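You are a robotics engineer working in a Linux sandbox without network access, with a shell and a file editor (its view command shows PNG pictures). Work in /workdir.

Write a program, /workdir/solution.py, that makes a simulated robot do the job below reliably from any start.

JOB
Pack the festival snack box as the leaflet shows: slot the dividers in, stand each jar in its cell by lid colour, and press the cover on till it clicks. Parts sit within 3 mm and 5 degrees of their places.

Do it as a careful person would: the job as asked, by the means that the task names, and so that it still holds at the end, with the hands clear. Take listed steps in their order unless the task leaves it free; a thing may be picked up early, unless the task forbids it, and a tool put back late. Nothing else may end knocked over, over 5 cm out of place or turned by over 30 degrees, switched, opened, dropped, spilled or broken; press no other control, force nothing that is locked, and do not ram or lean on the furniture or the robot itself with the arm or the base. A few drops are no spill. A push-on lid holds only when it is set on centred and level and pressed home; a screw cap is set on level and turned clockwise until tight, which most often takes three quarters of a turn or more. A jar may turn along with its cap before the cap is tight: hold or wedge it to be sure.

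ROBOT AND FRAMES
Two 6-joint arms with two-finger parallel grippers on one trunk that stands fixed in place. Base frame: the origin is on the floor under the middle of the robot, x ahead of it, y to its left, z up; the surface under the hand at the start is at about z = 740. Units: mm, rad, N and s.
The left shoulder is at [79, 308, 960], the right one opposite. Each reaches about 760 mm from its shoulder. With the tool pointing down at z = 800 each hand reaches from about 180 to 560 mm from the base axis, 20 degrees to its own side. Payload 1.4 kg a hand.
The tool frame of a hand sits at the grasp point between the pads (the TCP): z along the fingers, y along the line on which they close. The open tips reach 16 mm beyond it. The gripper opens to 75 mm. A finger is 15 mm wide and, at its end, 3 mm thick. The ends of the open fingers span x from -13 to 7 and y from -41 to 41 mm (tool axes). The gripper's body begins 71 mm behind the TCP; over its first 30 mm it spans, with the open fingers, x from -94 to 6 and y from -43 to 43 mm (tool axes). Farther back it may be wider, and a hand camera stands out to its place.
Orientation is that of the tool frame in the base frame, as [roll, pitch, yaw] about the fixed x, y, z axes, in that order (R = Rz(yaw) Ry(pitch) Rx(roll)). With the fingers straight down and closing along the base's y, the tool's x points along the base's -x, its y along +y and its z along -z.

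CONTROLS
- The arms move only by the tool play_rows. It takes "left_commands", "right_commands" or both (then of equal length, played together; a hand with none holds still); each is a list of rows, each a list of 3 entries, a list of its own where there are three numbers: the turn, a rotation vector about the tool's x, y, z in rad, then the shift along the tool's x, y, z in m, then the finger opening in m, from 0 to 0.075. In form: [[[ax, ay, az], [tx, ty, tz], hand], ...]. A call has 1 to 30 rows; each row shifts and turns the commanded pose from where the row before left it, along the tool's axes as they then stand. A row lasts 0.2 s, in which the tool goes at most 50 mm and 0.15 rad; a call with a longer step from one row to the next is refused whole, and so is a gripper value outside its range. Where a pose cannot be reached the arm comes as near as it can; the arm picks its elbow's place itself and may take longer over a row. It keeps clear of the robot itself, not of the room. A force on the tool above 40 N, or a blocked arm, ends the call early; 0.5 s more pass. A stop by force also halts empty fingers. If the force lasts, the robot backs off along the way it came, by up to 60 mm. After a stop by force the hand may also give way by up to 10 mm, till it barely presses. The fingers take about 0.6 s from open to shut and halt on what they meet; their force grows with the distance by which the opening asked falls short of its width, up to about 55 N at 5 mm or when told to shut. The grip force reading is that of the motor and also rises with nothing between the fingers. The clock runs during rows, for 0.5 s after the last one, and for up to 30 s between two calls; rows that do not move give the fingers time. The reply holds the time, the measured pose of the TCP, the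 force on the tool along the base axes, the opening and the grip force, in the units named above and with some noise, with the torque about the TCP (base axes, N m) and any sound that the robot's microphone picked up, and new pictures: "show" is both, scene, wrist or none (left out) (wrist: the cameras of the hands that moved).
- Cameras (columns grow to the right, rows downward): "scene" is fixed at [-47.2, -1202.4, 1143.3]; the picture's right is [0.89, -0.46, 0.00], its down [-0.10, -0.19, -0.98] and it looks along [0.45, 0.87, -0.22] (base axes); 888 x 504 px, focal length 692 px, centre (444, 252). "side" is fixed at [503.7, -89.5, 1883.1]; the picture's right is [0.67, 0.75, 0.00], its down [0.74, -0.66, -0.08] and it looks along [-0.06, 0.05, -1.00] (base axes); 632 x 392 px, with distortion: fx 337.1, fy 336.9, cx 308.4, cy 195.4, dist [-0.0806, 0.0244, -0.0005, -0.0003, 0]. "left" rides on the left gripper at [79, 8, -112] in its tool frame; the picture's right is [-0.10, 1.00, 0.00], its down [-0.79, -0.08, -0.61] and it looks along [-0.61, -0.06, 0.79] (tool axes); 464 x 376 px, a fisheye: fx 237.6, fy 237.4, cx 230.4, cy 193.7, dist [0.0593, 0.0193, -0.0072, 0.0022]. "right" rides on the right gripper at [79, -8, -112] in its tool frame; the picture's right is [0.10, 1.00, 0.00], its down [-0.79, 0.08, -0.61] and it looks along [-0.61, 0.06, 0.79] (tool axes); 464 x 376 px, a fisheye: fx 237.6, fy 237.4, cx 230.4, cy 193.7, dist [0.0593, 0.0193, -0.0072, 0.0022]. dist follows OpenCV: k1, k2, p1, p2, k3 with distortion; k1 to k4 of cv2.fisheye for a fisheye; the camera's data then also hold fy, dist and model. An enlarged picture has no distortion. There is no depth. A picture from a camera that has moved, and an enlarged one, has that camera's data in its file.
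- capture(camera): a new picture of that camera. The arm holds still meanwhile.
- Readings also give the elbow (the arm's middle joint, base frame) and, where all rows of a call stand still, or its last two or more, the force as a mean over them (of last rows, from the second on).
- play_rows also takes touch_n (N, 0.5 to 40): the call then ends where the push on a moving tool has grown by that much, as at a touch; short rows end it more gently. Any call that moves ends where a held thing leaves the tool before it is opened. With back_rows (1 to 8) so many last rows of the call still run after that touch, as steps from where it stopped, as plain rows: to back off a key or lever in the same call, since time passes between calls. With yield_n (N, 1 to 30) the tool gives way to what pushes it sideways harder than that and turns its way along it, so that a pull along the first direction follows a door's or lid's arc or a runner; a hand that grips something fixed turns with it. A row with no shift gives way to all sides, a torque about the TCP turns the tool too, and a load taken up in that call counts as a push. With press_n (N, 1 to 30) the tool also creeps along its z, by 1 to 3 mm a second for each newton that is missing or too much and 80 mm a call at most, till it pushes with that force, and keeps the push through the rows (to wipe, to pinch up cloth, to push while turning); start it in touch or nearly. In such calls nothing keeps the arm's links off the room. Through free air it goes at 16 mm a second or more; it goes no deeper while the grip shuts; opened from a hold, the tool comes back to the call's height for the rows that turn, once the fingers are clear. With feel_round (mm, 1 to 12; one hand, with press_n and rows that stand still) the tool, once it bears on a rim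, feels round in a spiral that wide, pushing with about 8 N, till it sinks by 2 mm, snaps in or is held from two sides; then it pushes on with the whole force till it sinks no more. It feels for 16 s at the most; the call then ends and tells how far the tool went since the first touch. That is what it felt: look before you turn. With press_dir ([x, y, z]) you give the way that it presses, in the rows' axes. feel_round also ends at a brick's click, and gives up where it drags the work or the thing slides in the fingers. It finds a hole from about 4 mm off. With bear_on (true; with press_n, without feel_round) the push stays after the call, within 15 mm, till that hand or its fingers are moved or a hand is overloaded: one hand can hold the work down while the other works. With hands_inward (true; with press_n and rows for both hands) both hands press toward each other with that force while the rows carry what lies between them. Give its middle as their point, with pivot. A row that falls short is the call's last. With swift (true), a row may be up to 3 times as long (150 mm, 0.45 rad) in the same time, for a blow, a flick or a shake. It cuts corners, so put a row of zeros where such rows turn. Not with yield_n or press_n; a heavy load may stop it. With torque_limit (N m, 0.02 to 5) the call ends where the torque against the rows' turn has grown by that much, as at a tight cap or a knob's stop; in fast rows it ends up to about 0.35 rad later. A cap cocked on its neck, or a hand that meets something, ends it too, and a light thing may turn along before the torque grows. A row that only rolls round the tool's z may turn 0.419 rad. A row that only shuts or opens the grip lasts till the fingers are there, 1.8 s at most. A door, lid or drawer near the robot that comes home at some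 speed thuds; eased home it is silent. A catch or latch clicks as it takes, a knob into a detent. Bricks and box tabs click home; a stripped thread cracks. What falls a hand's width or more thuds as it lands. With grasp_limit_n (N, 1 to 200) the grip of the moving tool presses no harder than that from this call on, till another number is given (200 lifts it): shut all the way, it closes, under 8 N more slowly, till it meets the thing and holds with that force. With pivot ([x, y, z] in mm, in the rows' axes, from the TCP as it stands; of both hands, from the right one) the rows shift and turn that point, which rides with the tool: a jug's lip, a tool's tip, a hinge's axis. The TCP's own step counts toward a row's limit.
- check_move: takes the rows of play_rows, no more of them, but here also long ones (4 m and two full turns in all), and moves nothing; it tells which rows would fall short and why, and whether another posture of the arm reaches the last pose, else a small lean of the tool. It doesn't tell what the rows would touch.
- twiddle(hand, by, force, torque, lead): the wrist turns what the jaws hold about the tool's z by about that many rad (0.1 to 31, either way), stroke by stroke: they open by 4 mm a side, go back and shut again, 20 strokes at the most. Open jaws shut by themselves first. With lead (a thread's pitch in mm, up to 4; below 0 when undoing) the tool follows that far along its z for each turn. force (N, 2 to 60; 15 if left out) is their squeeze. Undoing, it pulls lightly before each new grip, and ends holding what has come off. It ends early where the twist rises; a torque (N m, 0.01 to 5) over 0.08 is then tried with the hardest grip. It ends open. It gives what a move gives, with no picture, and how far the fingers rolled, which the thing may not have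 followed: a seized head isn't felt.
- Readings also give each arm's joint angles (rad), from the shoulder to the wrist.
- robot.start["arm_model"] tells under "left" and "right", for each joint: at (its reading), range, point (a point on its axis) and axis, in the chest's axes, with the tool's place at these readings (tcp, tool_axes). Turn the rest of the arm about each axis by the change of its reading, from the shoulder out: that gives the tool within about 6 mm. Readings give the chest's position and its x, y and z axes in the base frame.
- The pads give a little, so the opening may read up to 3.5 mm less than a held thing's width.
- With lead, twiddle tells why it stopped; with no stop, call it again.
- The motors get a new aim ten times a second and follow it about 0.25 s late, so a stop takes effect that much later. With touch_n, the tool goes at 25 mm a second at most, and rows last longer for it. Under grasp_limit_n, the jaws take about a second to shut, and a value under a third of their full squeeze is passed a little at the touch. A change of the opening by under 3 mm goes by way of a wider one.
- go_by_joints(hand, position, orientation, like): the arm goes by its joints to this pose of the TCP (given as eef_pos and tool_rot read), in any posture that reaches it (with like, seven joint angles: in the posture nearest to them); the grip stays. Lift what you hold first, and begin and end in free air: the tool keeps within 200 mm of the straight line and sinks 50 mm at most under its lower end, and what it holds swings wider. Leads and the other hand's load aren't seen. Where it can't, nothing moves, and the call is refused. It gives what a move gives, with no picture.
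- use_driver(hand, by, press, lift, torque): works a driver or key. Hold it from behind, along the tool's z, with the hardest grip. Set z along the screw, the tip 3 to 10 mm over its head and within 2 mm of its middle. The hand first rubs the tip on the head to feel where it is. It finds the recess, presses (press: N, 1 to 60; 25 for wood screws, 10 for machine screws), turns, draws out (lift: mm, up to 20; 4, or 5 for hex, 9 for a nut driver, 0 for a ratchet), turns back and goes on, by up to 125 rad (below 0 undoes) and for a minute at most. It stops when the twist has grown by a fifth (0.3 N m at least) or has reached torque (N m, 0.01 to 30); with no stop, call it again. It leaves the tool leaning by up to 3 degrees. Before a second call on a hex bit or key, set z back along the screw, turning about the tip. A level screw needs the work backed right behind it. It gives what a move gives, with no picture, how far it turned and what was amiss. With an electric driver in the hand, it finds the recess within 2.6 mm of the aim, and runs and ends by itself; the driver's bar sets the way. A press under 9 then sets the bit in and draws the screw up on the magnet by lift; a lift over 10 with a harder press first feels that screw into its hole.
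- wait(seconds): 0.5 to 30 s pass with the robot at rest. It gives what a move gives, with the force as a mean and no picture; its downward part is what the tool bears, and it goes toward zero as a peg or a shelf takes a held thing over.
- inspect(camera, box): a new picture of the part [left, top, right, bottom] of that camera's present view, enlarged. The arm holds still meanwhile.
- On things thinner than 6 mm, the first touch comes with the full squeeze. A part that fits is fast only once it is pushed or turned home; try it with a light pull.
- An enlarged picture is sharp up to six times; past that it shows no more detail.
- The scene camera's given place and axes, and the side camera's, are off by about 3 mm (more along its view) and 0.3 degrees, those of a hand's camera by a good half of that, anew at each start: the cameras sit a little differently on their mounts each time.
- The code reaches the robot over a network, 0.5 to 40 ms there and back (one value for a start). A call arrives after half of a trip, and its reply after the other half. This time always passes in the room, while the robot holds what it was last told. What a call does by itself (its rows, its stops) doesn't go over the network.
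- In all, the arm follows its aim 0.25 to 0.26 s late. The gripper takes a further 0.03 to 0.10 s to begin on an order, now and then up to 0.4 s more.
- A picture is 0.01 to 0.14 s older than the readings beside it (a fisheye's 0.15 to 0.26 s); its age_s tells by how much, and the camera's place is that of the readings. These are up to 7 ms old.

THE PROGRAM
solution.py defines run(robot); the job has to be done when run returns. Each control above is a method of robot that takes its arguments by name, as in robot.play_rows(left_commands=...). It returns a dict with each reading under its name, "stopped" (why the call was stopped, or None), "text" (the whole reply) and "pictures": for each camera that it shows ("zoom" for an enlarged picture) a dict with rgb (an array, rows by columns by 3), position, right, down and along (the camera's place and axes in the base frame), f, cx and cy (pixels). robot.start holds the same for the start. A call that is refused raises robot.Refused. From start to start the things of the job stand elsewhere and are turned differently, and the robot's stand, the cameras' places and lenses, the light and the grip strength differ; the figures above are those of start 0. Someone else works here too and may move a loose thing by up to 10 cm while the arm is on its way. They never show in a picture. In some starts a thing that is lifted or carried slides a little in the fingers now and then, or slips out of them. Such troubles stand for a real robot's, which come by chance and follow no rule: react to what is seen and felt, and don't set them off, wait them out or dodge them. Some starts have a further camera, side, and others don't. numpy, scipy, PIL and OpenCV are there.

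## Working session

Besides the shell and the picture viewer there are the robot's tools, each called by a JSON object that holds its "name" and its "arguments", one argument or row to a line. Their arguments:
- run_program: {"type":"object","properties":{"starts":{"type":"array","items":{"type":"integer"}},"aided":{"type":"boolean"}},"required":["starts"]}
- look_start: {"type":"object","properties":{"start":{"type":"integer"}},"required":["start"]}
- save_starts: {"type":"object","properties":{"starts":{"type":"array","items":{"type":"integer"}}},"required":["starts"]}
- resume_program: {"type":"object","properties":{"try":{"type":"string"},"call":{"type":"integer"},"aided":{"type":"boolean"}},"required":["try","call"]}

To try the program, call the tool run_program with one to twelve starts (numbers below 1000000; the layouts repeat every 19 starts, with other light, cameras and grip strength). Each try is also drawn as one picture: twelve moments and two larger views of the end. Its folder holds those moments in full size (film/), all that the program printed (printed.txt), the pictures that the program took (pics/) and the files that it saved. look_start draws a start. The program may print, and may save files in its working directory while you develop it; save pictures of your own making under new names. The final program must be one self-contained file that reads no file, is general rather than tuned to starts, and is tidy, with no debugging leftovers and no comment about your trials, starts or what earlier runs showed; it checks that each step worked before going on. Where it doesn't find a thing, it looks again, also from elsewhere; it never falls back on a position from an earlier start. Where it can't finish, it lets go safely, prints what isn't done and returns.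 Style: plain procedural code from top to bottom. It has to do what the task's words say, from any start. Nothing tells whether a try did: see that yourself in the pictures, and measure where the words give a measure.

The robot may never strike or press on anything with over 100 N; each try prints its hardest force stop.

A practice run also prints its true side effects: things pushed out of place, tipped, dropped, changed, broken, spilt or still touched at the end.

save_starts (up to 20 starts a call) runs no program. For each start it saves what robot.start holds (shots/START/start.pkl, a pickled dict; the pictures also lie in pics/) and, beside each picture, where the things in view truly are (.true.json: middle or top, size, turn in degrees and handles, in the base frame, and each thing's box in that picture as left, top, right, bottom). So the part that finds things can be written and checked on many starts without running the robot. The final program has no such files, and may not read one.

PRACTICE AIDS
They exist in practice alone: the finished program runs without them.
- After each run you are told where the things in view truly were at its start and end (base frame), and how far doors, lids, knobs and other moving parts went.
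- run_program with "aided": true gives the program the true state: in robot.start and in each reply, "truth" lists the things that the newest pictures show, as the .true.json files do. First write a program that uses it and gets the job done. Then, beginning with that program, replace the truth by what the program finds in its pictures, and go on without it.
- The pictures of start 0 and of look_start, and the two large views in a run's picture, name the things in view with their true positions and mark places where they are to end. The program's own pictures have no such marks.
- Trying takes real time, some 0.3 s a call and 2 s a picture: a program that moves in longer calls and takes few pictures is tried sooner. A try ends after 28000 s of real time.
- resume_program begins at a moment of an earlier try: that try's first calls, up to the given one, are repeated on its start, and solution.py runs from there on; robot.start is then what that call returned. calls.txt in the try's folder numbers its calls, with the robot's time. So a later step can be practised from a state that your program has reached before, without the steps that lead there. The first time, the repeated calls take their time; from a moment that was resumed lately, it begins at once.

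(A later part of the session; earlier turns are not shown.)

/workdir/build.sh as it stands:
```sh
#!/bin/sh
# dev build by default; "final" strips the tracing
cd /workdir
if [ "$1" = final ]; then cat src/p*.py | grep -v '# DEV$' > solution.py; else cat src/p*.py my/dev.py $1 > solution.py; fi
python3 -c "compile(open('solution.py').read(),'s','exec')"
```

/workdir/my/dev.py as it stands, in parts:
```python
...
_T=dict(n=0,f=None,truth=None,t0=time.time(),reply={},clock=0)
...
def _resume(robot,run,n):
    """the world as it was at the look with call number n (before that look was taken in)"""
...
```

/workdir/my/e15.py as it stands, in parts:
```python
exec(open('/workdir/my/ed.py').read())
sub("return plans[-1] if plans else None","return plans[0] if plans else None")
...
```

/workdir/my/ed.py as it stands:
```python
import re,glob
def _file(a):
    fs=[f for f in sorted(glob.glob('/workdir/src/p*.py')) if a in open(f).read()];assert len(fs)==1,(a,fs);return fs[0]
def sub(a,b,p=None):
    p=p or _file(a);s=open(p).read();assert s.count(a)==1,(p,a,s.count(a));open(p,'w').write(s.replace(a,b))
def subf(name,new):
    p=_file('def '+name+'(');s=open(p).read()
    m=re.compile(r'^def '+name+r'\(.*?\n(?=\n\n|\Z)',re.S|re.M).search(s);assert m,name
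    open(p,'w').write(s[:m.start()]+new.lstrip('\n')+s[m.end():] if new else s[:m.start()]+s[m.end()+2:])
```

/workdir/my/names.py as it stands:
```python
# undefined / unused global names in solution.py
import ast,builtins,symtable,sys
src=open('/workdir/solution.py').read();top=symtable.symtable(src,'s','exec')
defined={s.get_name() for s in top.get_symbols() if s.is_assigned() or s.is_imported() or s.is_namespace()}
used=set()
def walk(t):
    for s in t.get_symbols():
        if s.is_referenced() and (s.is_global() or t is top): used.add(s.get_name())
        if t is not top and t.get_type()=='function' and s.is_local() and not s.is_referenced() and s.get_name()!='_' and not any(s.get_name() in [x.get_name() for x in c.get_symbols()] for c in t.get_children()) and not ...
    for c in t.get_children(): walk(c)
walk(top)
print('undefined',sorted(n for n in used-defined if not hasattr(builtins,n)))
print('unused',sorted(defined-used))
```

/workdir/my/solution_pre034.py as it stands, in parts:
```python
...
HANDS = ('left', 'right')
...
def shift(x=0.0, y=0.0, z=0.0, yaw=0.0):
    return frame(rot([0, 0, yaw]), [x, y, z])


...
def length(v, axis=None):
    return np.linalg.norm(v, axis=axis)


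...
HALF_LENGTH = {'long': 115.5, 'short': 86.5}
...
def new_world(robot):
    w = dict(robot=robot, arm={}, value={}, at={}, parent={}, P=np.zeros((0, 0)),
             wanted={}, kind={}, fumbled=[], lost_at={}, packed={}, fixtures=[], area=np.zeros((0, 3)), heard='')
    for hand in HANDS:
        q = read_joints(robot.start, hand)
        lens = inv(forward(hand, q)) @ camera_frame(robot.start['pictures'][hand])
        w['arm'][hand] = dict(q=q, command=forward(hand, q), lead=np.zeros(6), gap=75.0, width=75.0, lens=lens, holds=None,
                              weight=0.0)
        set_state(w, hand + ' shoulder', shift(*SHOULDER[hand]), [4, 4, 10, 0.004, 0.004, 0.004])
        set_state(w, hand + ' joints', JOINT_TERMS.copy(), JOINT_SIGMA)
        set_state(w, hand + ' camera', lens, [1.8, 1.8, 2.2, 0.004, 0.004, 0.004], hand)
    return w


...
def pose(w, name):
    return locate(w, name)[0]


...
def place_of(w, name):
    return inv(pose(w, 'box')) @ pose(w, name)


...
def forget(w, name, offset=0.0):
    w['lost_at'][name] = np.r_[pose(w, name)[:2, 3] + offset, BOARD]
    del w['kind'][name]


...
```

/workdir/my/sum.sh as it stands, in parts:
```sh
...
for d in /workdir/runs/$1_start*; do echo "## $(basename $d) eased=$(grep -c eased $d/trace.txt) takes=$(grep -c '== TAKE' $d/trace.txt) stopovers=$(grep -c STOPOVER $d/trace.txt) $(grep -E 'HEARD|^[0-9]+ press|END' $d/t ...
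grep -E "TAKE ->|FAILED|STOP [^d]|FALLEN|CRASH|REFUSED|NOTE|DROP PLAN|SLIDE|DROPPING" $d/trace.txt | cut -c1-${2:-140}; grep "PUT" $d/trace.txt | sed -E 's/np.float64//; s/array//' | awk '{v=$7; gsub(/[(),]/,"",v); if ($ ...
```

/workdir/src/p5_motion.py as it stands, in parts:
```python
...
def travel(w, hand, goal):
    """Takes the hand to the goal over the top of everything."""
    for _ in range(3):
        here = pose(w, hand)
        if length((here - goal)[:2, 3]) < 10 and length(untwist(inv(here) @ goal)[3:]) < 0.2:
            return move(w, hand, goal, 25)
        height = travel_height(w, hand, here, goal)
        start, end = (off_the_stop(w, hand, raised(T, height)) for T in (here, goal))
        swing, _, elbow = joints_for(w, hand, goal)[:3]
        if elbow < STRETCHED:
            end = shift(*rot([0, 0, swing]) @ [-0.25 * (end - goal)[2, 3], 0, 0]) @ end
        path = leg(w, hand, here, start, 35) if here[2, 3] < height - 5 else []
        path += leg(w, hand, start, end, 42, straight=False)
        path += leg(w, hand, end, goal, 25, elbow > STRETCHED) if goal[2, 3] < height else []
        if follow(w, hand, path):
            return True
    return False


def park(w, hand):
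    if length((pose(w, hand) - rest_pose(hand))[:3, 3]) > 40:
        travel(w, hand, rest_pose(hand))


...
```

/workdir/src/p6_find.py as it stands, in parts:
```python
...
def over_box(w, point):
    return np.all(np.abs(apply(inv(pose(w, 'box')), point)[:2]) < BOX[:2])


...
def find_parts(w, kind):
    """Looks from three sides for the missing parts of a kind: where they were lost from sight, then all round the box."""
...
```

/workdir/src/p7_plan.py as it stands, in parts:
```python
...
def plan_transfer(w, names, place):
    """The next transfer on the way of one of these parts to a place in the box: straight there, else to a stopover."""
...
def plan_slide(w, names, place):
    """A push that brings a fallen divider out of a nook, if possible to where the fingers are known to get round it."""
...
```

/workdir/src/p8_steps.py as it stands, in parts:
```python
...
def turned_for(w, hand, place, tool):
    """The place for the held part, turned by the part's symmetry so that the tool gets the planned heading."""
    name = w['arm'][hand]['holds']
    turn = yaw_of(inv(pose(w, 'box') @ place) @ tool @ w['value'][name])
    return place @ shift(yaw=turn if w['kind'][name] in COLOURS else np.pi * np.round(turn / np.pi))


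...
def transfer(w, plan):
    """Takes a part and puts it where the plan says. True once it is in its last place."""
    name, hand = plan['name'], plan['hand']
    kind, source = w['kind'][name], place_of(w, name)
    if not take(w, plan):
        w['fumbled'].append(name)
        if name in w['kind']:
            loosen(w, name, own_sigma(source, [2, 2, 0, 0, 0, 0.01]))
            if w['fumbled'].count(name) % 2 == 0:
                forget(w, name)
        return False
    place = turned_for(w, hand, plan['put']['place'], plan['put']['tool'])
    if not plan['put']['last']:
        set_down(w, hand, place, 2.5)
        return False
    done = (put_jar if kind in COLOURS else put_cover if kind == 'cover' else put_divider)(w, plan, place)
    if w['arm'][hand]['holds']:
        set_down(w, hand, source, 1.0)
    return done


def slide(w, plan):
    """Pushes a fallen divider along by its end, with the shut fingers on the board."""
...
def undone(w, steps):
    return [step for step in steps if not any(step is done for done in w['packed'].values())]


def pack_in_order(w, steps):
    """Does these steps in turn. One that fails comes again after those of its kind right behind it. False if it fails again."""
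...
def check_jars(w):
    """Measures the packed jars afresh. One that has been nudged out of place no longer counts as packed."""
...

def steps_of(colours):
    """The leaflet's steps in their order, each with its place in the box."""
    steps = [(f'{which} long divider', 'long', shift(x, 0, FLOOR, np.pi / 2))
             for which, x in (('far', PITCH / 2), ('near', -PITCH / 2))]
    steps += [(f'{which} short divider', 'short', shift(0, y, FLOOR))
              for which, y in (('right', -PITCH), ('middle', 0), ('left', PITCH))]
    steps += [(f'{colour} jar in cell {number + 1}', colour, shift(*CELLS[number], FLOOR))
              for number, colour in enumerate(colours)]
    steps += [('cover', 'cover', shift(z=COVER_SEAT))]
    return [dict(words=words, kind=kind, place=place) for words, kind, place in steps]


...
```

```bash
cd /workdir && cat > /tmp/e.py <<'E'
exec(open('/workdir/my/ed.py').read())
sub("fumbled=[], lost_at={}, packed={}, fixtures=[], area=np.zeros((0, 3)), heard='')","fumbled=[], lost_at={}, taken_from={}, packed={}, fixtures=[], area=np.zeros((0, 3)), heard='')")
sub("""    place = turned_for(w, hand, plan['put']['place'], plan['put']['tool'])
""","""    w['taken_from'].setdefault(name, source)
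    place = turned_for(w, hand, plan['put']['place'], plan['put']['tool'])
""")
subf('pack','''def loose(w, kind):
    """Looks for the missing parts of a kind, and gives those of that kind that are known and not yet packed."""
    find_parts(w, kind)
    return [name for name in w['kind'] if w['kind'][name] == kind and name not in w['packed']]


def is_fallen_cover(w, name):
    return w['kind'][name] == 'cover' and name in w['taken_from'] and place_of(w, name)[2, 3] > 8


def pack(w, step):
    """Brings a part to its place in the box, and tries again until the pictures show it there."""
    for _ in range(12):
        names = loose(w, step['kind'])
        if any(is_fallen_cover(w, name) for name in names):
            return
        on_box = [name for name in names if over_box(w, pose(w, name)[:3, 3])]
        if on_box:
            names = [min(on_box, key=lambda name: length((place_of(w, name) - step['place'])[:2, 3]))]
        if plan := plan_transfer(w, names, step['place']):
            with contextlib.suppress(Slipped):
                if transfer(w, plan):
                    w['packed'][plan['name']] = step
                    return
        elif step['kind'] in HALF_LENGTH and (plan := plan_slide(w, names, step['place'])):
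            slide(w, plan)
        else:
            for name in names:
                forget(w, name)
            return


def clear_box(w):
    """Lays a cover that has fallen onto the box back on the board, as it may have shifted jars. True once it lies there."""
    for _ in range(6):
        names = loose(w, 'cover')
        if not names or not is_fallen_cover(w, names[0]):
            return bool(names)
        if plan := plan_transfer(w, names, w['taken_from'][names[0]]):
            with contextlib.suppress(Slipped):
                transfer(w, dict(plan, put=dict(plan['put'], last=False)))
        else:
            forget(w, names[0])
    return False
''')
sub("""    for _ in range(3):
        if not pack_in_order(w, steps[:-1]):
            break
        check_jars(w)
        if not undone(w, steps[:-1]):
            pack_in_order(w, steps[-1:])
            break
    return""","""    fill_and_close(w, steps[:-1], steps[-1:])
    return""")
sub("""def steps_of(colours):""",'''def fill_and_close(w, filling, closing):
    """The box is closed only when all that belongs in it has just been seen in its place."""
    for _ in range(5):
        if not pack_in_order(w, filling):
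            return
        check_jars(w)
        if not undone(w, filling) and (pack_in_order(w, closing) or not clear_box(w)):
            return


def steps_of(colours):''')
E
python /tmp/e.py; cat > /tmp/x.py <<'E'
def _run(robot):
    run,n,X,home=('034_start126',398,517,shift(7.6,253.5)) if robot.start['left_eef_pos'][1]<200 else ('034_start129',415,567,shift(12.9,290.4))
    w=_resume(robot,run,n);_T['origin']=np.array([X,50,752]);w['taken_from']['cover 17']=home
    S=steps_of('blue yellow green red green red red green red green yellow blue'.split())
    fill_and_close(w,list(w['packed'].values()),S[-1:])
    for h in HANDS: park(w,h)
    print(len(w['packed']))
E
./build.sh /tmp/x.py; grep -n "^39[6-9]" runs/034_start126/calls.txt | cut -c1-100
```

```text
396:396 994.8 s go_by_joints
397:397 997.1 s play_rows
398:398 997.1 s inspect
399:399 1000.9 s play_rows
```

{"name": "resume_program", "arguments": {
  "try": "034_start126",
  "call": 398
}}

```text
start 126: the program crashed; ended at 1890 s after 232 calls; force stops 0; side effects: none; picture: runs/035_start126/film.png
truly, at the start (base frame, mm): long divider middle [342.0, 50.0, 766.0], turned -90.0 degrees; long divider middle [380.0, 50.0, 766.0], turned -90.0 degrees; short divider middle [332.0, 330.0, 766.0], turned -90.0 degrees; short divider middle [367.0, 330.0, 766.0], turned -90.0 degrees; short divider middle [402.0, 330.0, 766.0], turned -90.0 degrees; boondi jar middle [462.0, -275.0, 778.0], turned -90.0 degrees; laddu jar middle [631.0, -121.0, 778.0], turned -120.0 degrees; murukku jar middle [382.0, -191.0, 778.0], turned 62.0 degrees; chegodi jar middle [624.0, -291.0, 778.0], turned 38.0 degrees; murukku jar middle [462.0, -125.0, 778.0], turned -90.0 degrees;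 chegodi jar middle [327.0, -353.0, 778.0], turned 101.0 degrees; chegodi jar middle [594.0, -192.0, 778.0], turned 22.0 degrees; murukku jar middle [473.0, -339.0, 778.0], turned 82.0 degrees; chegodi jar middle [372.0, -125.0, 778.0], turned -90.0 degrees; murukku jar middle [598.0, -370.0, 778.0], turned 159.0 degrees; laddu jar middle [404.0, -300.0, 778.0], turned -96.0 degrees
truly, at the end (base frame, mm): long divider middle [544.0, 51.0, 770.0], turned -90.0 degrees; long divider middle [486.0, 51.0, 770.0], turned -90.0 degrees; short divider middle [515.0, -7.0, 770.0], turned 180.0 degrees; short divider middle [515.0, 51.0, 770.0], turned 180.0 degrees; short divider middle [515.0, 109.0, 770.0], turned 180.0 degrees; boondi jar middle [457.0, -36.0, 782.0], turned 15.0 degrees; laddu jar middle [574.0, 80.0, 782.0], turned -135.0 degrees; murukku jar middle [515.0, 138.0, 782.0], turned 65.0 degrees; chegodi jar middle [456.0, 138.0, 782.0], turned 76.0 degrees; murukku jar middle [567.0, 28.0, 782.0], turned -99.0 degrees; chegodi jar middle [516.0, 20.0, 782.0], turned 179.0 degrees; chegodi jar middle [578.0, -40.0, 782.0], turned 40.0 degrees; murukku jar middle [513.0, -38.0, 782.0], turned 143.0 degrees; chegodi jar middle [517.0, 79.0, 782.0], turned -73.0 degrees; murukku jar middle [457.0, 80.0, 782.0], turned -156.0 degrees; laddu jar middle [456.0, 21.0, 782.0], turned -66.0 degrees
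dev abort
```

```bash
cd /workdir && head -3 runs/035_start126/trace.txt | cut -c1-150; grep -E "==|PACK|FALLEN|TAKE ->|STOP |PUT|PLAN |HEARD|CHECK|FORGET" runs/035_start126/trace.txt | sed -E 's/np.float64//; s/array//' | cut -c1-420 | head -14
```

```text
399 move l 19 [190. 500. 980.] err [-1.2  1.2 -0.3] [ 0.6  0.  -0.1] F [1. 2. 1.] w 75.0
400 move r 23 [484. -16. 907.] err [-2.1  1.5  0.1] [0.4 0.  0.2] F [-4. -3. -1.] w 75.0
401 discover [] rejected [] 0.0
416 CHECK {'long 0': (0.3,), 'long 1': (0.4,), 'short 4': (0.1,), 'short 3': (0.1,), 'short 2': (0.3,), 'blue 16': (2.0,), 'yellow 15': (1.4,), 'green 14': (2.5, 'OUT'), 'red 13': (0.8,), 'green 7': (0.9,), 'red 8': (0.6,), 'red 10': (1.0,), 'green 9': (0.8,), 'red 11': (1.4,), 'green 12': (0.2,), 'yellow 6': (1.3,), 'blue 5': (0.3,)}
416 ==== PACK green [ 58. -29.] box [514.2  51.1] -0.02
416 == TAKE green 14 left [569.  22. 808.] cost 2.0 lean 0 0 tilt 29 heading -45 t 1069.0
425 FORGET green 14 [571.8  19.7 752. ]
426 TAKE -> False
426 PUT green 14 False off False
432 FALLEN green 14 [ 52.8 -23.7  10.3][20.3  4.4 69.6] [(0.83, 89, [53.0, -24.0, 10.0]), (0.79, 88, [53.0, -23.0, 10.0])] 6
432 == TAKE green 14 right [576.  13. 810.] cost 10.7 lean 0 0 tilt 35 heading 40 t 1117.6
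451 TAKE -> False
451 FORGET green 14 [566.9  27.2 752. ]
451 PUT green 14 False off False
458 FALLEN green 14 [ 49.7 -16.2  18.3][39.  19.7 -3. ] [(0.81, 77, [50.0, -16.0, 18.0]), (0.77, 82, [52.0, -20.0, 17.0])] 5
458 PLAN ['green 14'] 14.162907798182008 16.4
458 == TAKE green 14 left [575.  12. 808.] cost 14.2 lean 0 0 STOPOVER [-160.  126.   22.][90.  0.  0.] tilt 42 heading -64 t 1218.5
```

```bash
cd /workdir && sed -i "s/^    fill_and_close(w,list/    print(pack_in_order(w,S[-1:]),clear_box(w));fill_and_close(w,list/" /tmp/x.py && ./build.sh /tmp/x.py
```

```text
(no output)
```

{"name": "resume_program", "arguments": {
  "try": "034_start126",
  "call": 398
}}

```text
start 126: the program ran to its end; ended at 1245 s after 93 calls; force stops 0; side effects: none; picture: runs/036_start126/film.png
truly, at the start (base frame, mm): long divider middle [342.0, 50.0, 766.0], turned -90.0 degrees; long divider middle [380.0, 50.0, 766.0], turned -90.0 degrees; short divider middle [332.0, 330.0, 766.0], turned -90.0 degrees; short divider middle [367.0, 330.0, 766.0], turned -90.0 degrees; short divider middle [402.0, 330.0, 766.0], turned -90.0 degrees; boondi jar middle [462.0, -275.0, 778.0], turned -90.0 degrees; laddu jar middle [631.0, -121.0, 778.0], turned -120.0 degrees; murukku jar middle [382.0, -191.0, 778.0], turned 62.0 degrees; chegodi jar middle [624.0, -291.0, 778.0], turned 38.0 degrees; murukku jar middle [462.0, -125.0, 778.0], turned -90.0 degrees; chegodi jar middle [327.0, -353.0, 778.0], turned 101.0 degrees; chegodi jar middle [594.0, -192.0, 778.0], turned 22.0 degrees; murukku jar middle [473.0, -339.0, 778.0], turned 82.0 degrees; chegodi jar middle [372.0, -125.0, 778.0], turned -90.0 degrees; murukku jar middle [598.0,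 -370.0, 778.0], turned 159.0 degrees; laddu jar middle [404.0, -300.0, 778.0], turned -96.0 degrees
truly, at the end (base frame, mm): long divider middle [546.0, 50.0, 770.0], turned -90.0 degrees; long divider middle [488.0, 50.0, 770.0], turned -90.0 degrees; short divider middle [517.0, -8.0, 770.0], turned 180.0 degrees; short divider middle [517.0, 50.0, 770.0], turned 180.0 degrees; short divider middle [517.0, 108.0, 770.0], turned 180.0 degrees; boondi jar middle [459.0, -37.0, 782.0], turned 15.0 degrees; laddu jar middle [576.0, 79.0, 782.0], turned -135.0 degrees; murukku jar middle [518.0, 136.0, 782.0], turned 62.0 degrees; chegodi jar middle [458.0, 137.0, 782.0], turned 84.0 degrees; murukku jar middle [575.0, 20.0, 782.0], turned -90.0 degrees; chegodi jar middle [517.0, 20.0, 782.0], turned 177.0 degrees; chegodi jar middle [575.0, -38.0, 782.0], turned 52.0 degrees; murukku jar middle [517.0, -38.0, 782.0], turned 142.0 degrees; chegodi jar middle [517.0, 79.0, 782.0], turned -75.0 degrees; murukku jar middle [459.0, 79.0, 782.0], turned -156.0 degrees; laddu jar middle [458.0, 20.0, 782.0], turned -66.0 degrees
False True
18
```

{"name": "resume_program", "arguments": {
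  "try": "034_start129",
  "call": 415
}}

```text
start 129: the program ran to its end; ended at 1150 s after 61 calls; force stops 0; side effects: none; picture: runs/037_start129/film.png
truly, at the start (base frame, mm): long divider middle [392.0, 50.0, 766.0], turned -90.0 degrees; long divider middle [430.0, 50.0, 766.0], turned -90.0 degrees; short divider middle [382.0, 330.0, 766.0], turned -90.0 degrees; short divider middle [417.0, 330.0, 766.0], turned -90.0 degrees; short divider middle [452.0, 330.0, 766.0], turned -90.0 degrees; boondi jar middle [539.0, -284.0, 778.0], turned 111.0 degrees; laddu jar middle [602.0, -125.0, 778.0], turned -90.0 degrees; murukku jar middle [422.0, -200.0, 778.0], turned -90.0 degrees; chegodi jar middle [672.0, -256.0, 778.0], turned 149.0 degrees; murukku jar middle [512.0, -125.0, 778.0], turned -90.0 degrees; chegodi jar middle [390.0, -341.0, 778.0], turned -122.0 degrees; chegodi jar middle [685.0, -157.0, 778.0], turned -4.0 degrees; murukku jar middle [512.0, -350.0, 778.0], turned -90.0 degrees; chegodi jar middle [422.0, -125.0, 778.0], turned -90.0 degrees; murukku jar middle [643.0, -352.0, 778.0], turned 27.0 degrees; laddu jar middle [405.0, -270.0, 778.0], turned 103.0 degrees
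truly, at the end (base frame, mm): long divider middle [597.0, 50.0, 770.0], turned -90.0 degrees; long divider middle [539.0, 50.0, 770.0], turned -90.0 degrees; short divider middle [568.0, 108.0, 770.0], turned -180.0 degrees; short divider middle [568.0, 50.0, 770.0], turned 180.0 degrees; short divider middle [568.0, -8.0, 770.0], turned 180.0 degrees; boondi jar middle [510.0, -37.0, 782.0], turned 133.0 degrees; laddu jar middle [510.0, 21.0, 782.0], turned -74.0 degrees; murukku jar middle [567.0, 136.0, 782.0], turned -75.0 degrees; chegodi jar middle [625.0, -38.0, 782.0], turned -166.0 degrees; murukku jar middle [568.0, -37.0, 782.0], turned -75.0 degrees; chegodi jar middle [568.0, 20.0, 782.0], turned -137.0 degrees; chegodi jar middle [509.0, 136.0, 782.0], turned 40.0 degrees; murukku jar middle [511.0, 79.0, 782.0], turned -15.0 degrees; chegodi jar middle [568.0, 79.0, 782.0], turned -90.0 degrees; murukku jar middle [626.0, 21.0, 782.0], turned 87.0 degrees; laddu jar middle [626.0, 79.0, 782.0], turned -167.0 degrees
False True
18
```

```bash
cd /workdir; for r in 036_start126 037_start129; do grep -E "==|PACK|FALLEN|TAKE ->|STOP |PUT|PLAN |HEARD|FORGET" runs/$r/trace.txt | sed -E 's/np.float64//; s/array//' | cut -c1-130; done; cat my/x11.py; cat my/acc.py | head -30; python my/acc.py 034 | tail -16
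```

```text
398 ==== PACK cover [0. 0.] box [514.2  51.1] -0.02
404 FALLEN cover 17 [19.5 92.7 41.1][ 15.4  18.4 173.9] [(0.78, 938, [20.0, 93.0, 41.0]), (0.78, 933, [20.0, 93.0, 41.0])] 6
404 PACK FAILED
404 ==== PACK cover [0. 0.] box [514.2  51.1] -0.02
404 PACK FAILED
404 == TAKE cover 17 left [543. 157. 857.] cost 1.0 lean 0 0 STOPOVER [  7.6 253.5   0. ][0. 0. 0.] tilt 13 heading -3 t 1008.0
415 PUT cover 17 False off ((1.4), ([0.9, 1. , 0. ]))
433 ==== PACK green [ 58. -29.] box [514.2  51.1] -0.02
433 == TAKE green 14 left [569.  23. 808.] cost 2.0 lean 0 0 tilt 29 heading -45 t 1107.8
447 PUT green 14 True off ((0.3), ([ 0.3, -0.1,  0. ]))
454 ==== PACK cover [0. 0.] box [514.2  51.1] -0.02
454 == TAKE cover 17 left [520. 307. 818.] cost 0.5 lean 0 0 tilt 17 heading -30 t 1156.9
481 HEARD snap
489 PUT cover 17 True off ((1.3), ([0.3, 0.1, 0.4]))
415 ==== PACK cover [0. 0.] box [572.1  49.3] 0.07
421 FALLEN cover 17 [ 24.6 216.8  27.7][-13.8   0.1  -1.3] [(0.82, 995, [25.0, 217.0, 28.0]), (0.82, 993, [25.0, 217.0, 28.0])] 7
421 PACK FAILED
421 ==== PACK cover [0. 0.] box [572.1  49.3] 0.07
421 PACK FAILED
421 == TAKE cover 17 left [594. 281. 843.] cost 1.0 lean 0 0 STOPOVER [ 12.9 290.4   0. ][0. 0. 0.] tilt 19 heading 14 t 1004.2
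434 PUT cover 17 False off ((1.2), ([ 0.7, -0.9,  0. ]))
440 ==== PACK cover [0. 0.] box [572.1  49.3] 0.07
440 == TAKE cover 17 left [582. 341. 817.] cost 1.3 lean 0 0 tilt 29 heading -30 t 1061.4
467 HEARD snap
474 PUT cover 17 True off ((0.8), ([ 0.5, -0.1,  0.2]))
# random injected drops near the top of the lift
_pack0,_travel0=pack,travel
_T['most']=14
def pack(w,step):
    i=_T['step']=_T.get('step',-1)+1
    if i>_LAST: raise SystemExit('dev stop')
    if 'plan' not in _T:
        r=np.random.default_rng(int(abs(w['robot'].start['left_eef_pos'][0]*10)+abs(w['robot'].start['right_eef_pos'][1]*1000)))
        _T['plan']={int(r.choice(g)):round(float(r.uniform(0,_FAR)),2) for g in _GROUPS};_tr('DROP PLAN',_T['plan'])
    _T['frac']=_T['plan'].get(i)
    return _pack0(w,step)
def travel(w,hand,goal):
    if w['arm'][hand]['holds'] and _T.get('frac') is not None: _drop_on_next_travel(w,hand,goal,_T.pop('frac'))
    return _travel0(w,hand,goal)
exec(open('/workdir/my/dbg.py').read())
E=[];TR=[];W=[]
for d in sorted(sum([glob.glob(f'runs/{r}_start*') for r in sys.argv[1:]],[])):
    S=list(snaps(d[5:]));tr0=S[0]['start']['truth'];o=np.array(min(t['centre'] for t in tr0 if 'long' in t['name']))+[175,0,-14] if any('long' in t['name'] for t in tr0) else None
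    n=[int(l.split()[0]) for l in open(d+'/trace.txt') if ' CHECK ' in l]
    if not n: continue
    n=n[-1];w=pickle.loads([s for s in S if s['n']>n][0]['w']) if any(s['n']>n for s in S) else None
    if w is None: continue
    tr={tuple(t['centre']):t for s in [s for s in S if s['n']<=n][-2:] for t in s['truth'] if 'centre' in t}
    div=[np.array(c)[:2] for c,t in tr.items() if 'divider' in t['name']]
    if len(div)!=5: print(d,'div',len(div));continue
    b=np.mean(div,0)
    for name,st in w['packed'].items():
        if st['kind'] in COLOURS:
            c=[np.array(c)[:2]-b-st['place'][:2,3] for c,t in tr.items() if 'jar' in t['name']];c=min(c,key=length)
            if length(c)<8: E.append((place_of(w,name)-st['place'])[:2,3]-c);TR.append(c)
E=np.array(E);TR=np.array(TR);print(len(E),'est err mean',E.mean(0),'sd',E.std(0),'max',np.sort(length(E,1))[-5:],'| true mean',TR.mean(0),'sd',TR.std(0),'max',np.sort(length(TR,1))[-8:])Traceback (most recent call last):
  File "/workdir/my/acc.py", line 4, in <module>
    S=list(snaps(d[5:]));tr0=S[0]['start']['truth'];o=np.array(min(t['centre'] for t in tr0 if 'long' in t['name']))+[175,0,-14] if any('long' in t['name'] for t in tr0) else None
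                             ~~~~~~~~~~~~~^^^^^^^^^
KeyError: 'truth'
```

```bash
cd /workdir && ls runs | sed 's/_.*//' | uniq | tail -3 && grep -c "def clear_box\|def cover_guesses\|def fill_and_close" src/*.py | grep -v ':0' && ./build.sh final && python my/names.py; cp solution.py my/solution_pre038.py; rm -rf my/src_pre038; cp -r src my/src_pre038; for f in runs/0{29,30,31,33,34}_*/trace.txt; do awk -v f=$f '/== TAKE/{k=$4} /left the tool/{split(f,a,"/"); printf "%s:%s:row%s ", a[2],k,$6}' $f; done
```

```text
035
036
037
src/p6_find.py:1
src/p8_steps.py:2
unused local weight_torques centres
unused local weight_torques weights
unused local rings turn
unused local box_shape deep
unused local box_shape side
unused local box_shape cut
unused local box_shape at
unused local long_shape bevel
unused local long_shape a
unused local long_shape b
unused local short_shape top
unused local short_shape cut
unused local flat_shape lit
unused local flat_shape rim
unused local edge_scores pic
unused local edge_scores line
unused local edge_scores along
unused local best_match padded
unused local fit shape
unused local fit nudges
unused local fit X
unused local fit uv
unused local fit normal
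unused local share_of x
unused local scene_of without
unused local scene_of to_camera
unused local settle bias
unused local obstacles racked
unused local by_notches depth
unused local missing kind
unused local likely_spots pics
unused local likely_spots taken
unused local discover_fallen mask
unused local find_parts pic
unused local divider_grips on_top
unused local divider_grips across
unused local best_transfer puts
unused local plan_transfer place
unused local plan_transfer puts_at
unused local push q
unused local undone w
undefined []
unused ['jar_shape', 'run']
029_start41:green:row9 030_start65:short:row12 030_start65:cover:row12 031_start80:green:row10 033_start107:long:row8 033_start107:blue:row10 033_start109:long:row29 033_start109:short:row6 033_start111:short:row13 033_start112:long:row15 033_start121:green:row11 034_start126:cover:row20 034_start129:cover:row16 034_start130:green:row12 034_start130:red:row11 
```

```bash
cd /workdir && echo '_GROUPS=[range(5),range(5,17),(17,)];_FAR=1.0;_LAST=99' > /tmp/x.py; sed 's/r.uniform(0,_FAR)/r.uniform(.3,_FAR)/' my/x11.py >> /tmp/x.py; ./build.sh /tmp/x.py
```

```text
(no output)
```

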